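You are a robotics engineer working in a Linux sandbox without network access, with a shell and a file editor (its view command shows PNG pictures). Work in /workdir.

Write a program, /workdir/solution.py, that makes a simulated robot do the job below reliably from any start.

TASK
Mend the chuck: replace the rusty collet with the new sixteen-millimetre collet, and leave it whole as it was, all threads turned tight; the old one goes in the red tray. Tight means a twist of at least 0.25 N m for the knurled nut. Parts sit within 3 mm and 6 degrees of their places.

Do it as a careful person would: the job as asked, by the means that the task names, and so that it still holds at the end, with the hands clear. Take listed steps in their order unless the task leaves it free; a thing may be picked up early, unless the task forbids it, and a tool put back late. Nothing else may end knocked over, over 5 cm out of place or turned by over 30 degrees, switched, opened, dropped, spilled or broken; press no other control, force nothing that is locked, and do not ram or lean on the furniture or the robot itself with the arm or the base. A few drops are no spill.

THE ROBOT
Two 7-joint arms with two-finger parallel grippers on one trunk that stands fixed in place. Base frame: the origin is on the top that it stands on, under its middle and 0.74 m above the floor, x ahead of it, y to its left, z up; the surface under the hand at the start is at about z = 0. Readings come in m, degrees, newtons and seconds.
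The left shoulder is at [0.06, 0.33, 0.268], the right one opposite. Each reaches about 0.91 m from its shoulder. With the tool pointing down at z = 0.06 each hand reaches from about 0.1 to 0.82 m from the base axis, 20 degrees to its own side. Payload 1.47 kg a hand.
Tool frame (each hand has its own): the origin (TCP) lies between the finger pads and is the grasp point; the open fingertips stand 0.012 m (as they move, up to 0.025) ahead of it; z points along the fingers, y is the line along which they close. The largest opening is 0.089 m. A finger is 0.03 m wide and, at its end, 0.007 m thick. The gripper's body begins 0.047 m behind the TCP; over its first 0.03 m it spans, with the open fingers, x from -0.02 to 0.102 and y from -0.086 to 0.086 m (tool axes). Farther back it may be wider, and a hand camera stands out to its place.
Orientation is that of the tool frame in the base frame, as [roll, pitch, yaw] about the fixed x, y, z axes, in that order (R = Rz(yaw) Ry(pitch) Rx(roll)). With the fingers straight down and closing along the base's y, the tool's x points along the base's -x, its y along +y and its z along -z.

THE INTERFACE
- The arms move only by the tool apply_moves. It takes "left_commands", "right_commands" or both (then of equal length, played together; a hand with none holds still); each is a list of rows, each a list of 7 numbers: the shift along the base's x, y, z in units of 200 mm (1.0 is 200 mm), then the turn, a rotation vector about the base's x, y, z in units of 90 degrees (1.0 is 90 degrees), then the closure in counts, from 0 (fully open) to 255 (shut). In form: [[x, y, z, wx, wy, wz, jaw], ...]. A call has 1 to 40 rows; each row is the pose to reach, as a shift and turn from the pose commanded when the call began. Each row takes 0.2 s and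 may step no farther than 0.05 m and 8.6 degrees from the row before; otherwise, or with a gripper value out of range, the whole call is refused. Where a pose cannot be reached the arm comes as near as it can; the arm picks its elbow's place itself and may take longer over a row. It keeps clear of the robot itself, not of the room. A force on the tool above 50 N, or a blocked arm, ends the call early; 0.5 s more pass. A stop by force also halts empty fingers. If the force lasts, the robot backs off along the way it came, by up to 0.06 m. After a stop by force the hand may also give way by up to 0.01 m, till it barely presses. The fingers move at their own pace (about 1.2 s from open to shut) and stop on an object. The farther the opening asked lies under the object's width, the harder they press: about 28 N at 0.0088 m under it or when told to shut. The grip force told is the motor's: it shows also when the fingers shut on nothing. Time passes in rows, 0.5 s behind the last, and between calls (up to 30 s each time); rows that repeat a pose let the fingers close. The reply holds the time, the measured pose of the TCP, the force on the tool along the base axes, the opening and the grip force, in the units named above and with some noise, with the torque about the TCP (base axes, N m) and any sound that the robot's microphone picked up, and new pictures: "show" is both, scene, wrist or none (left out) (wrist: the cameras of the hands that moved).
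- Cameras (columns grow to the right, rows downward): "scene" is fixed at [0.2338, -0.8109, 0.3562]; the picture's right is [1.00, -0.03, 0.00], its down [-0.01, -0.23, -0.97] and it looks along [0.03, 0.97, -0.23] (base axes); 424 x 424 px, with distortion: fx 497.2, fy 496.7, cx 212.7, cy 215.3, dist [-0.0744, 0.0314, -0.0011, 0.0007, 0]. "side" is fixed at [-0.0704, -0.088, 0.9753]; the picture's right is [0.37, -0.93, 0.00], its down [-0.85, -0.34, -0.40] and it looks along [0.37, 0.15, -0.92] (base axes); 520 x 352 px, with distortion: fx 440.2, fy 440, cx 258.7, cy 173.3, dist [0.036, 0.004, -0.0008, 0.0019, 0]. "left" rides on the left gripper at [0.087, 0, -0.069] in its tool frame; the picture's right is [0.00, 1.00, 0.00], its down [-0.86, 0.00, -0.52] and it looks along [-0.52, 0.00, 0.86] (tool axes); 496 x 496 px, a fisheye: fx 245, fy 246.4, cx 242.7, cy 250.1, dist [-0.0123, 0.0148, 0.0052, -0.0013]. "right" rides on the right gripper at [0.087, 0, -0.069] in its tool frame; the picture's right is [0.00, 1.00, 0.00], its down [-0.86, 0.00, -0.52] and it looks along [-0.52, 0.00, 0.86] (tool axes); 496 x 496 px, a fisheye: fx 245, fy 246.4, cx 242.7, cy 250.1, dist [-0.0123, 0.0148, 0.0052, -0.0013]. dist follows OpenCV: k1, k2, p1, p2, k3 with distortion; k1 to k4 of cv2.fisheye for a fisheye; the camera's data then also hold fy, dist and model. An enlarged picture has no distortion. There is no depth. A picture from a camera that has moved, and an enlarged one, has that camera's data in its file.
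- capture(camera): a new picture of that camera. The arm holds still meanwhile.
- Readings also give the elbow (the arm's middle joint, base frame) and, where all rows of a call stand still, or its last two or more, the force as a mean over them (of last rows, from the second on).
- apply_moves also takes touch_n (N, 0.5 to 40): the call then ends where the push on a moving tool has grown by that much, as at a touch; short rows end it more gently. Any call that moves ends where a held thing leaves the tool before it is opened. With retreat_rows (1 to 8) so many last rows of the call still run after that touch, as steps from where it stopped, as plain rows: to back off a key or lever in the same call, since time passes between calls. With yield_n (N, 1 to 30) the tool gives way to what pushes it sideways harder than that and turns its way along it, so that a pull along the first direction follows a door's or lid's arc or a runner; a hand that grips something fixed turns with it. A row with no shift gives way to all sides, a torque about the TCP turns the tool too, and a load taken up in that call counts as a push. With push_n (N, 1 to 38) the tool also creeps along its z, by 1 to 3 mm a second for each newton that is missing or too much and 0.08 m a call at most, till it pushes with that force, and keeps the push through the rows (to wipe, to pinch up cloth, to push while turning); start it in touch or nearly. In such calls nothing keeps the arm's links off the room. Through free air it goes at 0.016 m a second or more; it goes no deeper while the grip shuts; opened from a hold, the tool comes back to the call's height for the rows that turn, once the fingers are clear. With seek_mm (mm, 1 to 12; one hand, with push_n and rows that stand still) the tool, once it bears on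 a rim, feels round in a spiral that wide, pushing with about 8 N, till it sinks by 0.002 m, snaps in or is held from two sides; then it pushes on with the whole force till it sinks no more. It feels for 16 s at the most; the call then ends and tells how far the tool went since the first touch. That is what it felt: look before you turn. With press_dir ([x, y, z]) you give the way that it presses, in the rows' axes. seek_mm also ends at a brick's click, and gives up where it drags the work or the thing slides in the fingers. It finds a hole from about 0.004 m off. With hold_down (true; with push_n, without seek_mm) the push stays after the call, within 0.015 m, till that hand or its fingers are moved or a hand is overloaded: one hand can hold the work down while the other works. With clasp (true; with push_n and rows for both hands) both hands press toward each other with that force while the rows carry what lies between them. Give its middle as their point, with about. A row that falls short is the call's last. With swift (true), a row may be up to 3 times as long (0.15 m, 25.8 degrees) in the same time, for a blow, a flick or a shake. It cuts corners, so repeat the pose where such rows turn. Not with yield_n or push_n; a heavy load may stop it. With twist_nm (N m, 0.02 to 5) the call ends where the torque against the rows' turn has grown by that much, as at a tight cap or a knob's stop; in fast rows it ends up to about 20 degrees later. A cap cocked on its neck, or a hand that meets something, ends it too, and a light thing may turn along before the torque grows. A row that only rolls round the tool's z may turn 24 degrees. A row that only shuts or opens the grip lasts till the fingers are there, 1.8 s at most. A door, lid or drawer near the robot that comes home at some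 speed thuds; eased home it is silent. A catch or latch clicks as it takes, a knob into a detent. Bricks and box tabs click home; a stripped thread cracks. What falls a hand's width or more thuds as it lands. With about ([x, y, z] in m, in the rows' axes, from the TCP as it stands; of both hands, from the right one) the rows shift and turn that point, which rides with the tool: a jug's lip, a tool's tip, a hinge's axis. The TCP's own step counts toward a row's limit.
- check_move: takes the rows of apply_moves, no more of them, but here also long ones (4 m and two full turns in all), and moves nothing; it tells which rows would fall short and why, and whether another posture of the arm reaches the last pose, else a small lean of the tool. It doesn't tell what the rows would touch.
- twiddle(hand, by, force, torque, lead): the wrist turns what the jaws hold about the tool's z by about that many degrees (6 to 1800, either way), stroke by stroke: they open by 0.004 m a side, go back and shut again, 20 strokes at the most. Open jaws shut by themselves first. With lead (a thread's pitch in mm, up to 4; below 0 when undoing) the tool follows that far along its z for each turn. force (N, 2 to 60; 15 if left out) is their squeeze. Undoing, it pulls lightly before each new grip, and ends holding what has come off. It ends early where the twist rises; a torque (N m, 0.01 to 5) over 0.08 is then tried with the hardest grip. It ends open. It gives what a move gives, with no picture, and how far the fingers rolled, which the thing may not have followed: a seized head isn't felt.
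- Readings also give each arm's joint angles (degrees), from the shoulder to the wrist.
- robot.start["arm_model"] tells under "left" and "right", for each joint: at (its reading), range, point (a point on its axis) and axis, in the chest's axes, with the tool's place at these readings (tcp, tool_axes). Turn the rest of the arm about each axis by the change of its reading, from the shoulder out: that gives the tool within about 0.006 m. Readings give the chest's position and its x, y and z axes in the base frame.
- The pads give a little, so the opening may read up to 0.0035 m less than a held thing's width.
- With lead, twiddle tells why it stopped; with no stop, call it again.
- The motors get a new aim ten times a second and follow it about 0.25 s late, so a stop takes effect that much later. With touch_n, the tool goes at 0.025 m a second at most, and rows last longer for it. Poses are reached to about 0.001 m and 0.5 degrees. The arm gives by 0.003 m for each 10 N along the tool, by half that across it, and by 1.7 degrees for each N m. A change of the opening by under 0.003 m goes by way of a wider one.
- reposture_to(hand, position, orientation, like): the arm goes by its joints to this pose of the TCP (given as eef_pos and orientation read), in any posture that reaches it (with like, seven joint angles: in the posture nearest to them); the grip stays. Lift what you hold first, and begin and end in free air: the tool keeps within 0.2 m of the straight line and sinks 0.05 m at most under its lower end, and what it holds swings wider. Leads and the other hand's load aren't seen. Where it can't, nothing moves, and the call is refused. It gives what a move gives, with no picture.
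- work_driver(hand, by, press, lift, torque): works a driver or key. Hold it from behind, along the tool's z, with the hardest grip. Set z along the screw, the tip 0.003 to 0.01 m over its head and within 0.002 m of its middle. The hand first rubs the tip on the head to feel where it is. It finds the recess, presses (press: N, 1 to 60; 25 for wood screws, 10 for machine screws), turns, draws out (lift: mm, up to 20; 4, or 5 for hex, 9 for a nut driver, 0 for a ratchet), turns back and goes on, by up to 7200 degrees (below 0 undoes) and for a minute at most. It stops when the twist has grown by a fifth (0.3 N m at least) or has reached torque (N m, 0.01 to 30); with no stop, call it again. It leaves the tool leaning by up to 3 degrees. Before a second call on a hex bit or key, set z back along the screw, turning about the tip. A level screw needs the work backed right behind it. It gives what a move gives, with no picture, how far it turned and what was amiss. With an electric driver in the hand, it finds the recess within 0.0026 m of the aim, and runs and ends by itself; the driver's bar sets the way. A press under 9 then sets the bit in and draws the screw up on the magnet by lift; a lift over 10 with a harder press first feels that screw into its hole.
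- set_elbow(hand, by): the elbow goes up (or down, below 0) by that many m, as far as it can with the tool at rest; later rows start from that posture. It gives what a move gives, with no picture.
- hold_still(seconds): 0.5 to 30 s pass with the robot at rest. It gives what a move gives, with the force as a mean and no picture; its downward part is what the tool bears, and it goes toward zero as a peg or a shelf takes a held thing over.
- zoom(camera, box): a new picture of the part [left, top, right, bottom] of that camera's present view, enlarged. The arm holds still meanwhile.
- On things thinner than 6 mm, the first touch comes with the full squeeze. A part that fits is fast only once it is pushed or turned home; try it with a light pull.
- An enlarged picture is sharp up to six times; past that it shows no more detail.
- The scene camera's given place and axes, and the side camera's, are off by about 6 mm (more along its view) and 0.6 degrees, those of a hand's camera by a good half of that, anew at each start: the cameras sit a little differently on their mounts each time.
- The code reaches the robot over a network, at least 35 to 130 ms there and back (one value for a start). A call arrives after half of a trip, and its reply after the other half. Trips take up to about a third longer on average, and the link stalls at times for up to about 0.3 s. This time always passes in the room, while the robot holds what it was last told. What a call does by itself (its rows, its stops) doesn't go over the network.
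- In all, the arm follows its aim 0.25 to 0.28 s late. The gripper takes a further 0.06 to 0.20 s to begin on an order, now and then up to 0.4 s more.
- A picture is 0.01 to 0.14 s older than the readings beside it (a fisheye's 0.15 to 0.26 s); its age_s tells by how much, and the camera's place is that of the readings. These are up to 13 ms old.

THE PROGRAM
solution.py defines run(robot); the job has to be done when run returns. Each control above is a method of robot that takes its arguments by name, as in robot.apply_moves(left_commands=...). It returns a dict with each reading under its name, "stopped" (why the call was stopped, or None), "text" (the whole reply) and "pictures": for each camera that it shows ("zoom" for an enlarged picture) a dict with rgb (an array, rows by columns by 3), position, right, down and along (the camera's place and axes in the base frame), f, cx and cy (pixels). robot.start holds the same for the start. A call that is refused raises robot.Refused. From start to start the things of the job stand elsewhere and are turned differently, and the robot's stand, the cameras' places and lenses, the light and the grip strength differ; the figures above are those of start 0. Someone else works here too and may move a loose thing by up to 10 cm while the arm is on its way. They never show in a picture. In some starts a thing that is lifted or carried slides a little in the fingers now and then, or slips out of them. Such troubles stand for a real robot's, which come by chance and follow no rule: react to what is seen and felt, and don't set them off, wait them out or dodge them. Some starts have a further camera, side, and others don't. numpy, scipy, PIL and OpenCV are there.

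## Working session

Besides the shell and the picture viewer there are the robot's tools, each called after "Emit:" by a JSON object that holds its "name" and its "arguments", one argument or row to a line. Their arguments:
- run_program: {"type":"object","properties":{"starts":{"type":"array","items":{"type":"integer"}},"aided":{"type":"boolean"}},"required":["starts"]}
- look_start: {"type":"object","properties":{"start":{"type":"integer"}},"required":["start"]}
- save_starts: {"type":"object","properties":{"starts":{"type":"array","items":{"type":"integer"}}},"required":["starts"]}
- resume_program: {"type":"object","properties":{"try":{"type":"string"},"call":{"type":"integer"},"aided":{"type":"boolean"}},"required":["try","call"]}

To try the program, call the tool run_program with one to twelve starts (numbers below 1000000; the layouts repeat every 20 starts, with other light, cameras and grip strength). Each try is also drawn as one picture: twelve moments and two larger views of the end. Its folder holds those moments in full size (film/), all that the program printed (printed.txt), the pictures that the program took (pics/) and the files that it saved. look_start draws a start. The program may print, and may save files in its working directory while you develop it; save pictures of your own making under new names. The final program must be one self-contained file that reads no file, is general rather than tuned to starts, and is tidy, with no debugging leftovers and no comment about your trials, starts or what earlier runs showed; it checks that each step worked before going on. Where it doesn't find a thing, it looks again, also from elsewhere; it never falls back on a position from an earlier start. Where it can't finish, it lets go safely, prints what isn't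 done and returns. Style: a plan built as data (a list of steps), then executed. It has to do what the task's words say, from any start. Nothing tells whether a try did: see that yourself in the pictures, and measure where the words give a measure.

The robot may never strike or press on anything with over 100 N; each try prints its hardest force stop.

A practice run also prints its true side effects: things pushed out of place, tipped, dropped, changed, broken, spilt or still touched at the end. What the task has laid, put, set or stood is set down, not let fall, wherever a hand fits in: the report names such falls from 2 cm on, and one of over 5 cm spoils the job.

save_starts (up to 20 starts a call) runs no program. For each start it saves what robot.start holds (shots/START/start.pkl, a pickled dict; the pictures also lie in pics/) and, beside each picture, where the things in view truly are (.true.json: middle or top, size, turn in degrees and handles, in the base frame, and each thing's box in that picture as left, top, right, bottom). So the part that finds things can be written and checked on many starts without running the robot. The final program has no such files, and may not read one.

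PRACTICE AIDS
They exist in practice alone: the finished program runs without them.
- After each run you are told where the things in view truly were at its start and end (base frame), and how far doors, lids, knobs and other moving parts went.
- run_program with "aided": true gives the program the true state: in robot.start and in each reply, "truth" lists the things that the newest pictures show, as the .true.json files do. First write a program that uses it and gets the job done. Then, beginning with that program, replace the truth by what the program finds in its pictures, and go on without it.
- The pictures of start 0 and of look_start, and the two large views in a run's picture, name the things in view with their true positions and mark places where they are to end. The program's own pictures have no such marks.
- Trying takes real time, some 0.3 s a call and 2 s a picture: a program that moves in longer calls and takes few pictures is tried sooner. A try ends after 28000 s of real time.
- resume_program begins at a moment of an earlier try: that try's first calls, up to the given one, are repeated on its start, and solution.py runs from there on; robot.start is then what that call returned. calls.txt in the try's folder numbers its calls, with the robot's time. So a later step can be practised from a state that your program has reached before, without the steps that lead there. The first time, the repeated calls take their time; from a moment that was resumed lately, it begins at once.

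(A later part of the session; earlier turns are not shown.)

View /workdir/runs/044_start73/film.png

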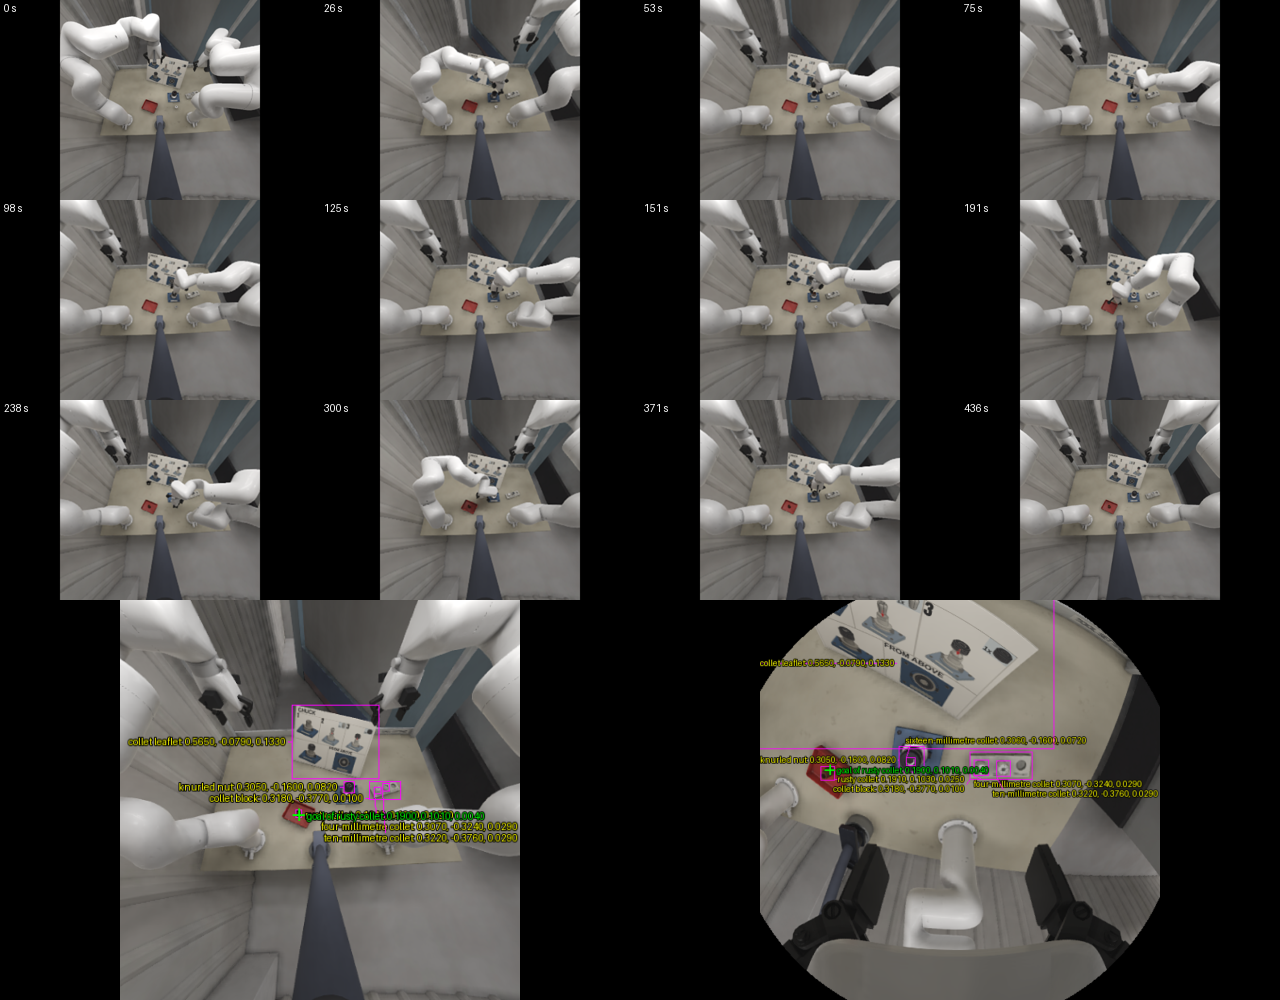

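```bash
cd /workdir; cat src/a_head.py src/b_arm.py
```

```text
"""Replace the rusty collet of the chuck by the new 16 mm collet.

The job is the list of steps in PLAN, at the end of this file. Each step is carried out, checked and, if need
be, done again. Things are found in the pictures of the hands' cameras: roughly by colour on a plan of the
table, then exactly by fitting their known outlines to enlarged pictures. A part that has slipped or been
moved is searched for and picked up however it lies.

Lengths are in metres and angles in degrees, in the robot's base frame.
"""
import math
from collections import namedtuple
from itertools import compress, product

import cv2
import numpy as np
from scipy import ndimage
from scipy.spatial.transform import Rotation

UP = np.array([0.0, 0.0, 1.0])


class Trouble(Exception):
    """A step did not go as expected."""


def unit(angle):
    """The level unit vector at this angle from the base's x."""
    return np.array([math.cos(math.radians(angle)), math.sin(math.radians(angle)), 0.0])


def bearing(vector):
    return np.degrees(np.arctan2(vector[1], vector[0]))


def tilted(tilt, heading):
    """The upright unit vector after it is tipped by the tilt towards the heading."""
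    return np.sin(np.radians(tilt)) * unit(heading) + np.cos(np.radians(tilt)) * UP


def angle_between(a, b):
    return np.degrees(np.arccos(np.clip(a @ b, -1, 1)))


def wrap(angle):
    return (angle + 180) % 360 - 180


def level(point, z=0.0):
    """The point at height z over or under this one."""
    return np.array([point[0], point[1], z])


def apart(a, b):
    """The level distance of a point, or of many, from another."""
    return np.hypot(a[..., 0] - b[0], a[..., 1] - b[1])


# ---------------------------------------------------------------- the arms

WIDEST, BACK_OFF, WRIST_BACK, ABOVE_ALL = 0.089, 0.045, 0.3, 0.38
HAND_BALLS = np.array([          # x, y, z and radius in the tool frame
    [0.087, 0.0, -0.069, 0.024], [0.055, 0.0, -0.1, 0.02],
    [0.0, 0.025, -0.1, 0.035], [0.0, -0.025, -0.1, 0.035],
    [0.0, 0.0, -0.15, 0.055], [0.0, 0.0, -0.21, 0.05], [0.0, 0.0, -0.27, 0.055]])
FINGER_BALLS = np.array([        # the same, with y counted from the pad
    [0.008, 0.004, 0.016, 0.008], [-0.008, 0.004, 0.016, 0.008],
    [0.0, 0.008, -0.008, 0.016], [0.0, 0.02, -0.045, 0.022]])
TIPS, WRIST = [0, 4], -4         # which of an arm's balls are the fingertips and the wrist


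class Pose(namedtuple("Pose", "point heading lean")):
    """A pose of the tool: its camera stands out towards the heading and dips by the lean."""

    def axes(self):
        (c, s, _), (cos, sin, _) = unit(self.heading), unit(self.lean)
        return np.array([[c * cos, s, -c * sin], [s * cos, -c, -s * sin], [-sin, 0.0, -cos]])

    def at(self, z):
        return self._replace(point=level(self.point, z))

    def shifted(self, shift):
        return self._replace(point=self.point + shift)

    def ahead(self, distance):
        """The point so far along the fingers from the TCP."""
        return self.point + distance * self.axes()[:, 2]

    def backed(self):
        """The pose from which the hand looks at a grip and goes in for it."""
        return self.shifted(BACK_OFF * tilted(self.lean / 2, self.heading))


class Link:
    """The robot with its newest readings."""

    def __init__(self, robot):
        self.robot = robot
        self.reply = dict(robot.start)
        self.knocks = 0          # how often an arm was stopped on a way that should have been free

    def call(self, control, **arguments):
        try:
            self.reply.update(getattr(self.robot, control)(**arguments))
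        except self.robot.Refused as refusal:
            raise Trouble(f"{control} was refused: {refusal}")
        return self.reply


class Chain:
    """The joints of one arm."""

    def __init__(self, start, side):
        model = start["arm_model"][side]
        chest, origin = np.array(start["chest axes"]), np.array(start["chest position"])
        self.zero = np.array(model["at"])
        self.points = np.array(model["point"]) @ chest + origin
        self.axes = np.array(model["axis"]) @ chest
        self.tcp = np.array(model["tcp"]) @ chest + origin
        self.tool = (np.array(model["tool_axes"]) @ chest).T

    def forward(self, angles):
        """For each row of joint angles the tool's place and axes, and a point on and the axis of each joint."""
        whole, shift, points, axes = np.tile(np.eye(3), (len(angles), 1, 1)), 0.0, [], []
        for angle, point, axis in zip((angles - self.zero).T, self.points, self.axes):
            points.append(whole @ point + shift)
            axes.append(whole @ axis)
            whole = whole @ Rotation.from_rotvec(np.outer(angle, axis), degrees=True).as_matrix()
            shift = points[-1] - whole @ point
        return whole @ self.tcp + shift, whole @ self.tool, np.stack(points, 1), np.stack(axes, 1)

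    def inverse(self, poses, guesses):
        """Joint angles for each pose, with the third joint as in its guess; NaN where there are none."""
        places, goals = np.array([pose.point for pose in poses]), np.array([pose.axes() for pose in poses])
        angles, free, open_rows = np.array(guesses, float), [0, 1, 3, 4, 5, 6], np.arange(len(poses))
        for _ in range(16):
            tcp, tool, points, axes = self.forward(angles[open_rows])
            turn = Rotation.from_matrix(goals[open_rows] @ tool.swapaxes(1, 2)).as_rotvec()
            error = np.hstack([places[open_rows] - tcp, 0.3 * turn])[..., None]
            slope = np.dstack([np.cross(axes, tcp[:, None] - points), 0.3 * axes])[:, free]
            step = np.degrees(np.linalg.solve(slope @ slope.swapaxes(1, 2) + 1e-4 * np.eye(6), slope @ error))[..., 0]
            angles[np.ix_(open_rows, free)] += step * 25 / np.abs(step).max(1, keepdims=True).clip(min=25)
            open_rows = open_rows[np.abs(error).max((1, 2)) > 5e-4]
            if not len(open_rows):
                break
        angles[open_rows] = np.nan
        return angles


class Arm:
    """One arm with its gripper and camera. It always works with the elbow over its column."""

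    def __init__(self, link, side):
        self.link, self.side = link, side
        self.sign = 1 if side == "right" else -1
        self.chain = Chain(link.reply, side)
        self.base = level(self.chain.points[0])
        self.opening = WIDEST

    def read(self, name):
        return np.array(self.link.reply[f"{self.side}_{name}"], float)

    def axes(self):
        return Rotation.from_euler("xyz", self.read("orientation"), degrees=True).as_matrix()

    def pose(self):
        x, y, z = self.axes().T
        return Pose(self.read("eef_pos"), bearing([-y[1], y[0]]), np.degrees(np.arctan2(-x[2], -z[2])))

    def gap(self):
        return float(self.read("finger_gap"))

    def outward(self, point):
        """The direction from the arm's column to the point."""
        return bearing(point - self.base)

    def inward(self, point):
        """The same, counted towards the other arm."""
        return self.sign * self.outward(point)

    def postures(self, poses):
        """The joint angles for each pose, and whether the arm reaches it with ease."""
        outward = np.array([self.outward(pose.point) for pose in poses])
        wrist = -self.sign * wrap([pose.heading for pose in poses] - outward)
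        flat = np.array([max(-pose.lean, 0) / 60 for pose in poses])     # a flat hand needs the elbow's help
        elbow = 35 * flat * np.sin(np.radians(wrist))
        guesses = np.broadcast_arrays(self.sign * outward - elbow, 0, elbow, 130, 0, 50, wrist)
        angles = self.chain.inverse(poses, np.transpose(guesses))
        within = (angles[:, [1, 3, 4, 5]] > (-42, 40, -100, -80)) & (angles[:, [1, 3, 4, 5]] < (100, 174, 100, 180))
        return angles, within.all(1) & (np.abs(angles[:, 6]) < 142 + 24 * flat)

    def reaches(self, poses):
        return self.postures(poses)[1]

    def elbows(self, poses):
        return self.chain.forward(np.nan_to_num(self.postures(poses)[0]))[2][:, 3]

    def balls(self, poses, openings):
        """Centres, a row for each pose, and radii of balls that fill the hand and, roughly, the forearm."""
        balls = np.vstack([FINGER_BALLS, FINGER_BALLS * [1, -1, 1, 1], HAND_BALLS])
        sides = np.repeat([0.5, -0.5, 0.0], [len(FINGER_BALLS), len(FINGER_BALLS), len(HAND_BALLS)])
        local = balls[:, :3] + np.outer(openings, sides)[..., None] * [0, 1, 0]
        centres = np.array([[pose.point] for pose in poses]) + local @ np.array([pose.axes().T for pose in poses])
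        forearm = np.linspace(centres[:, -1], level(self.base, 0.56), 6, axis=1)[:, 1:4]
        return np.hstack([centres, forearm]), np.r_[balls[:, 3], [0.05] * 3]

    def between(self, start, end, stride):
        """Poses from start to end, swinging round the column."""
        def polar(pose):
            outward = self.outward(pose.point)
            return np.array([apart(pose.point, self.base), outward, pose.point[2],
                             wrap(pose.heading - outward), pose.lean])

        a, b = polar(start), polar(end)
        reach, swing, rise, roll, lean = b - a
        length = np.linalg.norm([reach, np.radians(swing) * max(a[0], b[0]), rise])
        count = int(np.ceil(max(length / stride, np.hypot(swing + roll, lean) / 7.5, 1e-6)))
        return [Pose(self.base + r * unit(outward) + z * UP, outward + heading, lean)
                for r, outward, z, heading, lean in np.linspace(a, b, count + 1)[1:]]

    def through(self, stations, stride):
        return [pose for start, end in zip(stations, stations[1:]) for pose in self.between(start, end, stride)]

    def play(self, rows, **options):
        """Play rows of shift and rotation vector; tells why they were stopped, if so."""
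        closure = 255 * (1 - self.opening / WIDEST)
        rows = [[float(v) for v in (*np.divide(shift, 0.2), *np.divide(turn, 90), closure)]
                for shift, turn in rows]
        return self.link.call("apply_moves", **{f"{self.side}_commands": rows}, **options)["stopped"]

    def follow(self, poses, **options):
        for first in range(0, len(poses), 20):
            here, axes = self.read("eef_pos"), self.axes()
            rows = [(pose.point - here, Rotation.from_matrix(pose.axes() @ axes.T).as_rotvec(degrees=True))
                    for pose in poses[first:first + 20]]
            stopped = self.play(rows + rows[-1:], **options)
            if stopped:
                return stopped
        return None

    def move(self, *stations, stride=0.04):
        """Go through the stations in free air."""
        stopped = self.follow(self.through((self.pose(), *stations), stride))
        if stopped:
            self.link.knocks += "left the tool" not in stopped
            raise Trouble(f"the {self.side} arm was stopped: {stopped}")
        if np.linalg.norm(self.read("eef_pos") - stations[-1].point) > 0.012:
            raise Trouble(f"the {self.side} arm fell short")

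    def settle(self, pose):
        """Reach a pose near by as exactly as the arm can."""
        for _ in range(2):
            if np.linalg.norm(self.read("eef_pos") - pose.point) < 0.0007:
                return
            self.move(pose, stride=0.015)

    def feel(self, shift, force):
        """Go straight and slowly until something resists; tells whether something did."""
        shares = np.linspace(0, 1, int(np.linalg.norm(shift) / 0.004) + 2)[1:]
        return bool(self.play([(shift * share, np.zeros(3)) for share in shares], touch_n=force))

    def roll(self, angle, rise=0.0, stride=22.5, **options):
        """Turn about the upright; tells whether the twist stopped it."""
        shares = np.linspace(0, 1, int(np.ceil(abs(angle) / stride)) + 1)[1:]
        return bool(self.play([(UP * rise * share, UP * angle * share) for share in shares], **options))

    def set_fingers(self, opening):
        self.opening = opening
        self.play([(np.zeros(3), np.zeros(3))])
        return self.gap()

    def centre_elbow(self):
        """Bring the elbow back over the column if it has wandered to one side."""
        wrist = self.chain.forward(self.read("joint angles")[None])[2][0, 5]
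        if abs((self.read("elbow") - self.base) @ unit(self.outward(wrist) + 90)) > 0.045:
            self.link.call("set_elbow", hand=self.side, by=0.1)

    def is_tangled(self):
        """Whether the wrist has flipped over, where it has little room to turn."""
        return abs(self.read("joint angles")[4]) > 115

    def rise(self):
        """Go straight up to over everything on the table."""
        rise = ABOVE_ALL - self.read("eef_pos")[2]
        if rise > 0:
            self.play([(z * UP, np.zeros(3)) for z in np.linspace(0, rise, int(rise / 0.04) + 2)[1:]])

    def reposture(self, pose):
        """Swing by the joints to the easy posture for a pose high over the table."""
        self.link.call("reposture_to", hand=self.side, position=pose.point.tolist(),
                       orientation=[180.0, float(pose.lean), float(wrap(pose.heading))],
                       like=self.postures([pose])[0][0].tolist())
        if self.link.reply["stopped"]:
            raise Trouble(f"the {self.side} arm was stopped: {self.link.reply['stopped']}")
```

```bash
cd /workdir; cat src/f_job.py
```

```text
# ---------------------------------------------------------------- the job

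PITCH, STROKE = 0.0015, 270                  # of the thread; one turn of the wrist
TIGHT, PROOFS = 0.33, 3                      # a twist in N m, and how often it has to be read
LIFT = 0.04                                  # of a held part, from and over its place
PATIENCE = 2000                              # seconds after which a failed step is not tried again
TRAVEL_HEIGHTS = (0.115, 0.15, 0.18, 0.22, 0.28, 0.35)
LOOKOUTS = (                                 # how far each arm swings towards the other for an overview
    {"left": 15, "right": 30}, {"left": 55, "right": 0}, {"left": 0, "right": 60}, {"left": -10, "right": -30})
NUT_HOLD = Hold.on(NUT, UP, Pose(None, 0, 0))


class Eye:
    """The camera on one hand."""

    def __init__(self, arm):
        self.arm = arm
        self.lens = View(arm.link.reply["pictures"][arm.side])
        self.lens_from = arm.read("eef_pos"), arm.axes()
        self.error = np.zeros(3)     # of its mounting, in the tool frame
        self.chuck = None            # where the chuck is by this arm's readings
        self.first = None            # its first overview

    def overview(self):
        arm = self.arm
        picture = arm.link.call("capture", camera=arm.side)["pictures"][arm.side]
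        view = Overview(picture, arm.axes() @ self.error, self.first and self.first.white)
        self.first = self.first or view
        for side in (-1, 1):
            finger = [(x, side * (arm.gap() / 2 + y), z) for x in (-0.016, 0.016)
                      for y, z in ((0, 0.025), (0.012, 0.025), (0, -0.04), (0.03, -0.04))]
            view.hide(arm.read("eef_pos") + np.array(finger) @ arm.axes().T)
        return view

    def close_up(self, point, size=0.1):
        """An enlarged picture of a square this wide round a point."""
        arm, (origin, axes) = self.arm, self.lens_from
        point = origin + axes @ arm.axes().T @ (point - arm.read("eef_pos"))
        side = len(self.lens.tone)
        half = np.clip(self.lens.pixels_per_metre(point) * size / 2, side / 12, side / 3)
        middle = np.clip(self.lens.project(point), half, side - 1 - half)
        box = [int(v) for v in (*(middle - half), *(middle + half))]
        return View(arm.link.call("zoom", camera=arm.side, box=box)["pictures"]["zoom"], arm.axes() @ self.error)

    def is_collet(self, view, collet, fit):
        """Whether a fitted collet has the colour and the bore of this one."""
        return (is_rusty(view, fit, self.first.white) == (collet is OLD_COLLET)
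                and (abs(fit.axis[2]) < 0.8 or has_wide_bore(view, fit)))


class Job:
    """The steps of the repair and the checks on them."""

    def __init__(self, robot):
        self.link = Link(robot)
        self.arms = self.right, self.left = Arm(self.link, "right"), Arm(self.link, "left")
        self.eyes = {arm: Eye(arm) for arm in self.arms}
        self.bench = Bench(self.arms)
        self.planner = Planner(self.bench)
        self.arm = self.right        # the one at work
        self.hold = None             # on the part in its fingers
        self.seen = {}               # where each part was last seen or left
        self.misled = {part: [] for part in (NUT, OLD_COLLET, NEW_COLLET)}       # where it was not after all

    @property
    def eye(self):
        return self.eyes[self.arm]

    def at_chuck(self, height):
        return Place(level(self.bench.chuck, height))

    def is_upright_on_chuck(self, place, slack):
        return apart(place.middle, self.bench.chuck) < slack and angle_between(place.axis, UP) < 7

    # ------------------------------------------------------------ getting about

    def lookout(self, arm, inward, reach=0.33):
        """A pose high over the table, swung so far from straight ahead towards the other arm."""
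        return Pose(arm.base + reach * unit(inward * arm.sign) + 0.42 * UP, inward * arm.sign, 0.0)

    def faults(self, arm, hold, stations):
        """How much room a way through some stations lacks, and how many poses on it strain the arm."""
        way = arm.through(stations, 0.02)
        centres, radii = arm.balls(way, hold.gap() if hold else WIDEST)
        if hold:
            centres, radii = np.hstack([centres, [[hold.place(pose).middle] for pose in way]]), np.r_[radii, 0.022]
        spindle_top = NUT_TOP if not hold else COLLET_TOP if hold.part is NUT else SOCKET_RIM
        room = np.min(self.bench.clearance(arm, centres, radii, spindle_top))
        return max(0.003 - room, 0), np.count_nonzero(~arm.reaches(way))

    def travel(self, goal, arm=None):
        """Go to a pose over the table by the lowest way that is clear and easy for the arm."""
        arm = arm or self.arm
        hold = self.hold if arm is self.arm else None
        if not hold:
            if arm.is_tangled():
                arm.rise()
                arm.reposture(self.lookout(arm, arm.inward(arm.pose().point)))
            arm.opening = WIDEST
        arm.centre_elbow()
        start, ways = arm.pose(), []
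        if apart(start.point, goal.point) < 0.04:
            ways.append((start, goal))
        for height in TRAVEL_HEIGHTS:
            first, last = (pose.at(max(pose.point[2], height)) for pose in (start, goal))
            ways += [(first, last), (first, first._replace(lean=0), last._replace(lean=0), last)]
        stations = min(ways, key=lambda stations: self.faults(arm, hold, stations))
        arm.move(*stations, goal, stride=0.025 if hold else 0.04)

    def take_over(self, arm, points):
        """Let an arm work at these points, with the other one parked out of its way."""
        other = self.left if arm is self.right else self.right
        points = points + [arm.pose().ahead(-WRIST_BACK)]
        park = max(self.lookout(other, 10), self.lookout(other, 0, 0.43),
                   key=lambda park: min(0.22, *(apart(park.point, point) for point in points)))
        if np.linalg.norm(other.pose().point - park.point) > 0.04:
            self.travel(park, other)
        self.arm = arm
        if self.eye.chuck is not None:
            self.bench.chuck = self.eye.chuck

    def turning_arm(self):
        """Put an arm to work that can turn the nut through whole strokes."""
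        point = level(self.bench.chuck, NUT_TOP)
        for arm in sorted(self.arms, key=lambda arm: (apart(point, arm.base) > 0.48, arm is not self.arm)):
            ends = [Pose(point, arm.outward(point) + way * STROKE / 2, 0) for way in (-1, 1)]
            if arm.reaches(ends + [pose.backed() for pose in ends]).all():
                self.take_over(arm, [point])
                return arm
        raise Trouble("no hand can turn the nut")

    # ------------------------------------------------------------ looking

    def measure(self, part, point, reach):
        """The best fit of a part near a point in the working hand's camera; a look-alike scores nothing."""
        view, on_chuck = self.eye.close_up(point, 0.06 + 2 * reach), self.bench.on_chuck(point)
        if on_chuck:
            home = self.at_chuck(NUT_HOME if part is NUT else COLLET_HOME).middle
            axes = [UP, -UP] + [tilted(tilt, heading) for tilt in (15, 35, 85) for heading in range(0, 360, 45)]
            guesses = [Place(home + rise * UP, axis) for rise in (0, 0.006, 0.013, 0.021) for axis in axes]
            fit = fit_freely(view, part, fit_part(view, part, guesses, 0.01))
        else:
            near = np.linalg.norm(view.position - point) < 0.25          # heights cannot be told from afar
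            floor = self.bench.floor(point[None])
            fit = fit_resting(view, part, point, {floor, 0.0, near * BLOCK_TOP}, reach)
            if 0.45 < fit.score / part.sure < 1.2:
                middle, axis, score = fit_propped(view, part, point, floor, reach, fit)
                if score > max(fit.score + 0.25 * part.sure, part.sure):
                    fit = Place(middle if near else view.in_line(middle, floor + extent(part, -axis[2])), axis, score)
        note("see", part.name, fit, view, point, reach)
        printed = self.bench.off_leaflet(fit.middle) < -0.005
        if printed or part.slits and not self.eye.is_collet(view, part, fit):
            note("wrong kind")
            return fit._replace(score=0.0)
        if part.slits and on_chuck and fit.middle[2] < COLLET_HOME + 0.003 and self.is_upright_on_chuck(fit, 0.008):
            return Place(home, UP, fit.score)        # the socket centres a collet that is this deep in it
        return fit

    def recognise(self, part, point, reach=0.018):
        """The place of a part if the working hand's camera clearly shows it near a point, else None."""
        fit = self.measure(part, point, reach)
        if fit.score < part.sure:
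            return None
        self.seen[part] = fit.middle
        return fit

    def look_on_chuck(self, part):
        """The place of a part if it is on the chuck, else None."""
        arm, middle = self.arm, self.at_chuck(NUT_HOME).middle
        if apart(arm.pose().point, middle) < 0.01 and abs(arm.pose().lean) < 2:
            heading = arm.pose().heading
        else:
            heading = self.turning_arm().outward(middle)
        self.travel(Pose(level(self.bench.chuck, 0.147), heading, 0))
        return self.recognise(part, middle)

    def likely_points(self, part):
        """Points on the table where a part may be, judged from where the working hand is."""
        view, bench, near, first = self.eye.overview(), self.bench, self.seen.get(part), self.eye.first
        bench.tray = find_tray([view]) or bench.tray
        if bench.leaflet:
            view.hide(leaflet_corners(bench.leaflet, 0.05))      # a part may lie against its foot
        changes = find_changes(first, view)[:6] if np.linalg.norm(first.position - view.position) < 0.03 else []
        bench.remember(view)
        view.hide(post_corners(bench.chuck, 0.03, NUT_TOP))
        view.taken *= 1 - cv2.dilate(np.maximum(view.blue, view.red), np.ones((7, 7)))
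        quality = {NUT: "black", OLD_COLLET: "rust", NEW_COLLET: "taken"}[part]
        blobs = find_blobs([view], quality, 0.018, span(part) / 2, bench.chuck if near is None else near)[:5]
        note("points", np.round(changes, 2)[:, :2].tolist() if changes else None)
        tried = [self.seen[other] for other in self.seen if other is not part and not bench.on_chuck(self.seen[other])]
        for point in ([] if near is None or bench.on_chuck(near) else [near]) + blobs[:1] + changes + blobs[1:]:
            if all(apart(point, other) > 0.012 for other in tried):
                tried.append(point)
                yield level(point, 0.018)

    def sightings(self, part):
        """Fits of a part, first on the chuck if it may be there and then all over the table."""
        near = self.seen.get(part, self.bench.chuck)
        if part in self.seen and apart(near, self.bench.chuck) < 0.07:
            yield self.look_on_chuck(part)
        arms = sorted(self.arms, key=lambda arm: apart(near, arm.base) - 0.15 * (arm is self.arm))
        for swings, arm in product(LOOKOUTS, arms):
            pose = self.lookout(arm, swings[arm.side])
            self.take_over(arm, [pose.point])
            self.travel(pose)
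            for point in self.likely_points(part):
                yield self.measure(part, point, 0.024)

    def find(self, part):
        """The place of a part: the first sure one, else the likeliest that a closer look has not ruled out."""
        best, best_trust = None, 0.0
        for fit in filter(None, self.sightings(part)):
            trust = fit.score * 0.8 ** sum(apart(fit.middle, point) < 0.03 for point in self.misled[part])
            if fit.score > 0.72 * part.sure and trust > best_trust:
                best, best_trust = fit, trust
            if best_trust > part.sure:
                break
        if not best:
            raise Trouble(f"the {part.name} is nowhere to be seen")
        self.seen[part] = best.middle
        return best

    def look_in_hand(self):
        """Measure how the held part sits now, for it may have slid or swung between the pads."""
        hold, axes, tcp = self.hold, self.arm.axes(), self.arm.read("eef_pos")
        part, place = hold.part, hold.place(self.arm.pose())
        view, waist = self.eye.close_up(place.middle, 0.09), place.middle + part.waist * place.axis
        swings = Rotation.from_rotvec(np.outer(range(-90, 91, 6), axes[:, 1]), degrees=True).apply(place.axis)
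        guesses = [Place(waist - part.waist * axis, axis) for axis in swings]
        moved = fit_part(view, part, guesses, 0.012, axes.T[::2], axes.T[1:2])
        moved, kept = (fit_part(view, part, [guess], 0.001, axes.T) for guess in (moved, place))
        fit = moved if moved.score > 1.12 * kept.score else kept
        note("in hand", part.name, fit, view, place.middle, place.axis, round(kept.score, 2), round(moved.score, 2))
        if fit.score > part.sure:
            self.hold = Hold(part, axes.T @ (fit.middle - tcp), axes.T @ fit.axis)

    def tray_has_moved(self):
        tray = find_tray([self.eye.overview()])
        note("tray", self.bench.tray, tray)
        if tray and apart(tray.point, self.bench.tray.point) > 0.025:
            self.bench.tray = tray
            return True
        return False

    # ------------------------------------------------------------ holding

    def holds(self):
        return self.hold and abs(self.arm.gap() - self.hold.gap()) < 0.004

    def close(self, hold):
        gap = self.arm.set_fingers(0.0)
        note("gap", gap, self.arm.read("gripper_force"), self.arm.read("ft_force"))
        if abs(gap - hold.gap()) > 0.004:
            raise Trouble(f"the fingers closed to {gap:.3f} m, not on the {hold.part.name}")

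    def reach_for(self, pose, hold):
        """Bring the fingers round a part, giving up at an early touch."""
        arm = self.arm
        arm.opening = hold.opening()
        arm.move(pose.backed())
        if not arm.feel(pose.point - arm.pose().point, 4):
            arm.settle(pose)
        elif np.linalg.norm(pose.point - arm.pose().point) > 0.009:
            raise Trouble("the fingers met something on the way in")

    def pick(self, pose, hold):
        """Grip a part and lift it gently."""
        self.planner.failed.append(pose)
        self.reach_for(pose, hold)
        self.close(hold)
        self.planner.failed.pop()
        self.hold = hold._replace(offset=hold.offset + [1, 0, 1] * ((pose.point - self.arm.pose().point) @ pose.axes()))
        if self.arm.feel(0.012 * UP, 12):
            raise Trouble(f"the {hold.part.name} does not come along")

    def carry(self, goals):
        """Take the held part to over one of the goals; gives the pose that sets it down there, and the goal."""
        arm, part = self.arm, self.hold.part
        arm.move(arm.pose().shifted((LIFT - 0.012) * UP), stride=0.02)
        for _ in range(4):
            slant = self.hold.slant
            stance = next(iter(self.planner.stances(arm, part, goals(), slant)), None)
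            if not stance:
                raise Trouble(f"the {part.name} cannot be set down as it is held")
            goal = stance.place
            self.take_over(arm, [goal.middle, stance.pose.ahead(-WRIST_BACK)])
            self.travel(self.hold.pose(stance.pose, goal.middle).shifted(LIFT * UP))
            if not self.holds():
                raise Trouble(f"the {part.name} has left the fingers")
            self.look_in_hand()
            swung = angle_between(slant, self.hold.slant) > 6
            if not swung and not (self.bench.in_tray(goal.middle) and self.tray_has_moved()):
                lean = stance.pose.lean - np.degrees(np.cross(self.hold.slant, stance.hold.slant)[1])
                return self.hold.pose(stance.pose._replace(lean=lean), goal.middle), goal
        raise Trouble(f"the {part.name} does not keep still in the fingers")

    def put(self, goals):
        """Set the held part down at one of the goals, and tell which."""
        arm, part = self.arm, self.hold.part
        pose, goal = self.carry(goals)
        arm.move(pose.shifted(LIFT * UP), stride=0.02)
        touched = any(arm.feel(pose.point + z * UP - arm.pose().point, 4) for z in (0.012, -0.008, -0.04))
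        note("lower", arm.pose().point - pose.point, arm.pose().lean, arm.read("ft_force"))
        self.bench.taken[cells_near(goal.middle, 0.025)] = 1
        if not self.holds():
            raise Trouble(f"the {part.name} has left the fingers")
        if not touched or arm.pose().point[2] > pose.point[2] + 0.011:
            raise Trouble(f"the {part.name} did not come to rest where it should")
        self.release()
        return goal

    def release(self):
        arm = self.arm
        if self.hold:
            self.seen[self.hold.part] = self.hold.place(arm.pose()).middle
        self.hold = None
        arm.set_fingers(min(arm.gap() + SLACK, WIDEST))
        arm.move(arm.pose().backed(), stride=0.02)

    def bring(self, part, place, goals):
        """Take a part to one of the goals, standing it up or handing it over on the table if need be."""
        for _ in range(8):
            self.bench.mind_clutter(place.middle)
            move = self.planner.next_move(part, place, goals(), self.arm)
            if not move:
                self.misled[part].append(place.middle)
                raise Trouble(f"no hand gets at the {part.name}")
            _, arm, grip, goal = move
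            final = any(np.array_equal(goal.middle, end.middle) for end in goals())
            note("move", arm.side, grip.pose, goal, final)
            self.take_over(arm, [place.middle, goal.middle, grip.pose.ahead(-WRIST_BACK)])
            self.travel(grip.pose.backed())
            planned, place = place, self.recognise(part, place.middle) or self.recognise(part, place.middle, 0.035)
            if not place:
                self.misled[part].append(planned.middle)
                self.planner.failed.append(grip.pose)
                raise Trouble(f"the {part.name} is no longer where it was")
            if apart(place.middle, planned.middle) < 0.012 and angle_between(place.axis, planned.axis) < 12:
                turn = wrap(bearing(place.axis) - bearing(planned.axis)) if abs(place.axis[2]) < 0.9 else 0
                pose = grip.pose._replace(heading=grip.pose.heading + turn)
                hold = grip.hold.kept_over(grip.floor, pose, place.middle)
                self.pick(hold.pose(pose, place.middle), hold)
                place = self.put(goals if final else lambda: [goal])
                if final:
                    return
        raise Trouble(f"the {part.name} does not stay as it is put")

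    def set_aside(self):
        """Set the held part down on bare table, upright if it can be."""
        arm, (part, _, slant) = self.arm, self.hold
        self.bench.mind_clutter(self.bench.chuck)
        for axes in ([UP], resting_axes(part, 45)):
            stances = self.planner.stances(arm, part, self.planner.spare_places(part, axes, 4, 0.05), slant)
            if stances:
                return self.put(lambda: [stances[0].place])
        raise Trouble(f"there is no room for the {part.name}")

    def let_go(self):
        """Get out of a trouble with empty hands."""
        arm = self.arm
        try:
            if self.holds() and not arm.feel(0.012 * UP, 12):
                self.set_aside()
        except Trouble as trouble:
            print(f"Could not set the part aside: {trouble}.")
        for _ in range(3):
            if not self.holds() or arm.feel(-0.12 * UP, 4):
                break
        if self.hold or arm.pose().point[2] < 0.14:
            self.release()

    # ------------------------------------------------------------ the thread

    def round_nut(self, height, turn):
        """The pose for gripping the nut on the chuck, turned so far from the arm's own direction."""
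        middle = self.at_chuck(height).middle
        return NUT_HOLD.pose(Pose(middle, self.arm.outward(middle) + turn, 0), middle)

    def grip_nut(self, height, turn):
        pose = self.round_nut(height, turn)
        self.travel(pose.backed())
        self.reach_for(pose, NUT_HOLD)
        self.close(NUT_HOLD)

    def regrip_nut(self, height, turn):
        """Let the nut go, turn the hand and grip it again."""
        arm, pose = self.arm, self.round_nut(height, turn)
        arm.set_fingers(NUT_HOLD.opening())
        arm.roll(turn - wrap(arm.pose().heading - arm.outward(pose.point)))
        arm.settle(pose)
        self.close(NUT_HOLD)

    def nut_comes_off(self):
        """Whether a light pull lifts the gripped nut."""
        if not self.arm.feel(0.012 * UP, 7):
            self.hold = NUT_HOLD
        return self.hold

    def unscrew(self, place):
        """Turn the nut back until it is free."""
        arm, height = self.turning_arm(), place.middle[2]
        self.grip_nut(height, -STROKE / 2)
        if not self.is_home(place, 0, NUT_LOOSE - 0.002) and self.nut_comes_off():
            return
        for _ in range(10):
            rise = np.clip(NUT_LOOSE - height, 0, PITCH * STROKE / 360)
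            arm.roll(STROKE, rise)
            note("stroke", arm.read("ft_force"), arm.read("moment")[2], arm.link.reply["stopped"])
            height += rise
            if rise < 0.001 and self.nut_comes_off():
                return
            self.regrip_nut(height, -STROKE / 2)
        raise Trouble("the nut does not come off its thread")

    # ------------------------------------------------------------ the steps

    def survey(self):
        for arm in self.arms:
            arm.rise()
        bench = self.bench
        for swings in LOOKOUTS:
            for arm in sorted(self.arms, key=lambda arm: swings[arm.side]):
                arm.reposture(self.lookout(arm, swings[arm.side]))
            views = [self.eyes[arm].overview() for arm in self.arms]
            bench.leaflet = bench.leaflet or find_leaflet(views)
            bench.tray = bench.tray or find_tray(views)
            for view in views[::-1]:
                bench.remember(view)
            for point in find_chuck(views)[:3] if bench.chuck is None else ():
                guess = Place(level(point, NUT_HOME))
                view = self.eyes[min(self.arms, key=lambda arm: apart(arm.pose().point, point))].close_up(guess.middle)
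                fit = fit_part(view, NUT, [guess], 0.02)
                note("chuck", "nut", fit, view)
                if fit.score > NUT.sure:
                    bench.chuck = level(fit.middle)
                    break
            if bench.chuck is not None and bench.tray and bench.leaflet:
                break
        if bench.chuck is None or not bench.tray:
            raise Trouble("the chuck or the tray is nowhere to be seen")
        self.seen[NUT] = self.seen[OLD_COLLET] = bench.chuck
        bench.mind_clutter(bench.chuck)

    def calibrate(self):
        """Measure the chuck's axis and each camera's mounting error by looking at the nut from three sides."""
        for arm in (self.left, self.right):
            eye, guess = self.eyes[arm], self.at_chuck(NUT_HOME)
            rounds = [[Pose(level(guess.middle, 0.147), arm.outward(guess.middle) + turn, lean)
                       for turn in (spread, 0, -spread)] for lean, spread in ((0, 100), (10, 60), (20, 45))]
            poses = next((poses for poses in rounds if arm.reaches(poses).all()), None)
            if eye.chuck is not None or not poses:
                continue
            self.take_over(arm, [guess.middle])
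            equations, measured = [], []
            for pose in poses:
                self.travel(pose)
                view = eye.close_up(guess.middle)
                fit = fit_freely(view, NUT, fit_part(view, NUT, [guess], 0.018), NO_TURN)
                note("calibrate", "nut", fit, view)
                equations.append(np.c_[np.eye(3)[:, :2], -arm.axes()])
                measured.append(fit.middle - NUT_HOME * UP)
            equations, measured = np.vstack(equations), np.hstack(measured)
            solution = np.linalg.lstsq(equations, measured, rcond=None)[0]
            note("calibrated", solution, np.abs(equations @ solution - measured).max())
            if np.abs(equations @ solution - measured).max() > 0.0015:
                raise Trouble("the pictures of the chuck disagree")
            self.bench.chuck = eye.chuck = level(solution)
            eye.error = solution[2:]
            eye.first.position += self.lookout(arm, LOOKOUTS[0][arm.side]).axes() @ eye.error

    def find_new_collet(self):
        self.bench.fixtures = self.bench.taken_but_for(self.find(NEW_COLLET).middle)

    def take_nut_off(self):
        place = self.find(NUT)
        if self.bench.on_chuck(place.middle):
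            self.unscrew(place)
            self.set_aside()

    def chuck_is_open(self):
        return self.look_on_chuck(OLD_COLLET)

    def tray_places(self):
        tray = self.bench.tray
        axes = [UP, -UP] + [tilted(OLD_COLLET.lying, tray.yaw + turn) for turn in range(0, 360, 90)]
        return [resting(OLD_COLLET, level(tray.point, TRAY_FLOOR), axis) for axis in axes]

    def scrap_old_collet(self):
        place = self.find(OLD_COLLET)
        if not self.bench.in_tray(place.middle):
            self.bring(OLD_COLLET, place, self.tray_places)

    def old_collet_in_tray(self):
        return self.bench.in_tray(self.find(OLD_COLLET).middle)

    def is_home(self, place, low, high):
        """Whether a place is on the chuck's axis and between two heights."""
        return place and self.is_upright_on_chuck(place, 0.0028) and low < place.middle[2] < high

    def seat_new_collet(self):
        place = self.find(NEW_COLLET)
        if not self.is_home(place, COLLET_HOME - 0.002, COLLET_HOME + 0.002):
            self.bring(NEW_COLLET, place, lambda: [self.at_chuck(COLLET_HOME)])

    def new_collet_seated(self):
        return self.is_home(self.look_on_chuck(NEW_COLLET), COLLET_HOME - 0.002, COLLET_HOME + 0.002)

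    def put_nut_on(self):
        place = self.find(NUT)
        if not self.bench.on_chuck(place.middle) or angle_between(place.axis, UP) > 20:
            self.bring(NUT, place, lambda: [self.at_chuck(NUT_LOOSE)])
        self.turning_arm()
        self.grip_nut(NUT_LOOSE + 0.001, 0)
        self.regrip_nut(NUT_LOOSE + 0.001, 90)
        self.release()

    def nut_is_on(self):
        return self.is_home(self.look_on_chuck(NUT), NUT_HOME - 0.003, NUT_LOOSE + 0.002)

    def screw_nut_tight(self):
        arm, height, proofs = self.turning_arm(), self.seen[NUT][2], 0
        self.grip_nut(height, STROKE / 2)
        for _ in range(10):
            heading, fall = arm.pose().heading, np.clip(height - NUT_HOME, 0, PITCH * STROKE / 360)
            stopped = arm.roll(-STROKE, -fall, 22.5 if height > NUT_HOME + 0.002 else 9, twist_nm=0.12)
            turned = (heading - arm.pose().heading + 20) % 360 - 20
            note("stroke", turned, arm.read("ft_force"), arm.read("moment")[2], stopped)
            height -= fall * turned / STROKE
            for _ in np.arange(turned, STROKE, 3) if stopped else ():
                arm.roll(-3)
                note("twist", arm.read("moment")[2])
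                proofs += abs(arm.read("moment")[2]) >= TIGHT
                if proofs == PROOFS:
                    return self.release()
            self.regrip_nut(height, STROKE / 2)
        raise Trouble("the nut does not get tight")

    def nut_is_home(self):
        return self.is_home(self.look_on_chuck(NUT), NUT_HOME - 0.003, NUT_HOME + 0.0022)

    def withdraw(self):
        self.travel(self.lookout(self.arm, self.arm.inward(self.bench.chuck) - 20))

    def hands_are_clear(self):
        return all(arm.pose().point[2] > LEAFLET_TOP + FINGER_TIP for arm in self.arms)


Step = namedtuple("Step", "what act check attempts")

PLAN = [
    Step("find the chuck and the tray", Job.survey, None, 2),
    Step("measure the chuck with both hands' cameras", Job.calibrate, None, 3),
    Step("find the new collet", Job.find_new_collet, None, 2),
    Step("unscrew the nut and set it aside", Job.take_nut_off, Job.chuck_is_open, 4),
    Step("put the rusty collet in the red tray", Job.scrap_old_collet, Job.old_collet_in_tray, 12),
    Step("seat the new collet in the chuck", Job.seat_new_collet, Job.new_collet_seated, 12),
    Step("put the nut on its thread", Job.put_nut_on, Job.nut_is_on, 12),
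    Step("turn the nut tight", Job.screw_nut_tight, Job.nut_is_home, 3),
    Step("take the hands clear", Job.withdraw, Job.hands_are_clear, 2),
]


def carry_out(job, step):
    """Do a step until its check holds; tells whether it did."""
    for _ in range(step.attempts):
        try:
            note("step", step.what)
            step.act(job)
            if step.check is None or step.check(job):
                return True
            print(f"Could not {step.what}: it does not look right.")
        except Trouble as trouble:
            print(f"Could not {step.what}: {trouble}.")
            try:
                job.let_go()
            except Trouble as worse:
                print(f"Could not let go: {worse}.")
        if job.link.knocks > 2 or job.link.reply["time"] > PATIENCE:
            break
    return False


def run(robot):
    job = Job(robot)
    for number, step in enumerate(PLAN):
        if not carry_out(job, step):
            job.arm.rise()
            print("Not done: " + "; ".join(step.what for step in PLAN[number:]) + ".")
            return
    print("The chuck is mended.")
```

```bash
cd /workdir; cat runs/044_start74/printed.txt | cut -c1-160 | head -30; grep -E "INJECTED|move|STOP" runs/044_start74/notes.txt | grep -v "head pan" | cut -c1-240 | head -50
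```

```text
The chuck is mended.
139.7 l move left [0.2803 0.1299 0.1037] h-42 l0 [0.4994 0.5083 0.0245] ax [0. 0. 1.] s 1.00 True
165.6 l INJECTED drop rusty collet [0.5009 0.461  0.1174] h16 l0
172.7 l move left [0.5936 0.407  0.0315] h131 l0 [0.4996 0.5077 0.0183] ax [ 0.78 -0.62  0.12] s 1.00 True
195.2 l STOP stopped in row 1 (left hand): the held thing left the tool; the commanded pose is now the measured one
203.8 l move left [0.6123 0.3963 0.0512] h82 l0 [0.4995 0.5078 0.0245] ax [0. 0. 1.] s 1.00 True
225.5 l move left [0.6674 0.3639 0.0511] h78 l7 [0.4993 0.5076 0.0245] ax [0. 0. 1.] s 1.00 True
265.0 l move left [ 0.2369 -0.0332  0.0527] h-109 l0 [0.2803 0.1299 0.0715] ax [0. 0. 1.] s 1.00 True
287.8 l INJECTED drop new collet [0.2678 0.0413 0.1272] h-80 l-0
297.5 l move left [0.1081 0.0288 0.0314] h47 l7 [ 0.22   -0.12    0.0143] ax [0.   0.99 0.12] s 1.00 False
328.8 l move left [0.114  0.0349 0.0315] h47 l0 [ 0.22   -0.16    0.0143] ax [0.   0.99 0.12] s 1.00 False
363.9 l move left [0.1081 0.0286 0.0314] h47 l7 [ 0.22   -0.16    0.0143] ax [0.   0.99 0.12] s 1.00 False
398.1 l move left [0.1138 0.0346 0.0315] h47 l0 [ 0.22   -0.16    0.0143] ax [0.   0.99 0.12] s 1.00 False
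432.2 l move left [0.1079 0.0286 0.0314] h47 l7 [ 0.22   -0.16    0.0143] ax [0.   0.99 0.12] s 1.00 False
465.9 l move left [0.1084 0.0288 0.0314] h47 l7 [ 0.22   -0.16    0.0143] ax [0.   0.99 0.12] s 1.00 False
499.1 l move left [0.1139 0.0348 0.0315] h47 l0 [ 0.22   -0.12    0.0143] ax [0.   0.99 0.12] s 1.00 False
528.7 l move left [0.1085 0.0289 0.0314] h47 l7 [ 0.22   -0.16    0.0143] ax [0.   0.99 0.12] s 1.00 False
562.5 l move right [0.127  0.03   0.0273] h137 l-56 [ 0.32   -0.12    0.0143] ax [0.   0.99 0.12] s 1.00 False
607.0 r move right [ 0.32   -0.0877  0.0309] h90 l28 [0.2797 0.1306 0.0715] ax [0. 0. 1.] s 1.00 True
656.5 l move left [0.3796 0.2597 0.0258] h-12 l0 [0.2803 0.1299 0.087 ] ax [0. 0. 1.] s 1.00 True
677.0 l INJECTED drop nut [0.3783 0.26   0.0819] h-12 l-0
682.3 l move left [0.3958 0.2732 0.0258] h-10 l0 [0.2803 0.1299 0.087 ] ax [0. 0. 1.] s 1.00 True
784.2 l STOP stopped in row 3 (left hand): the torque grew by the amount asked; the commanded pose is now the measured one
```

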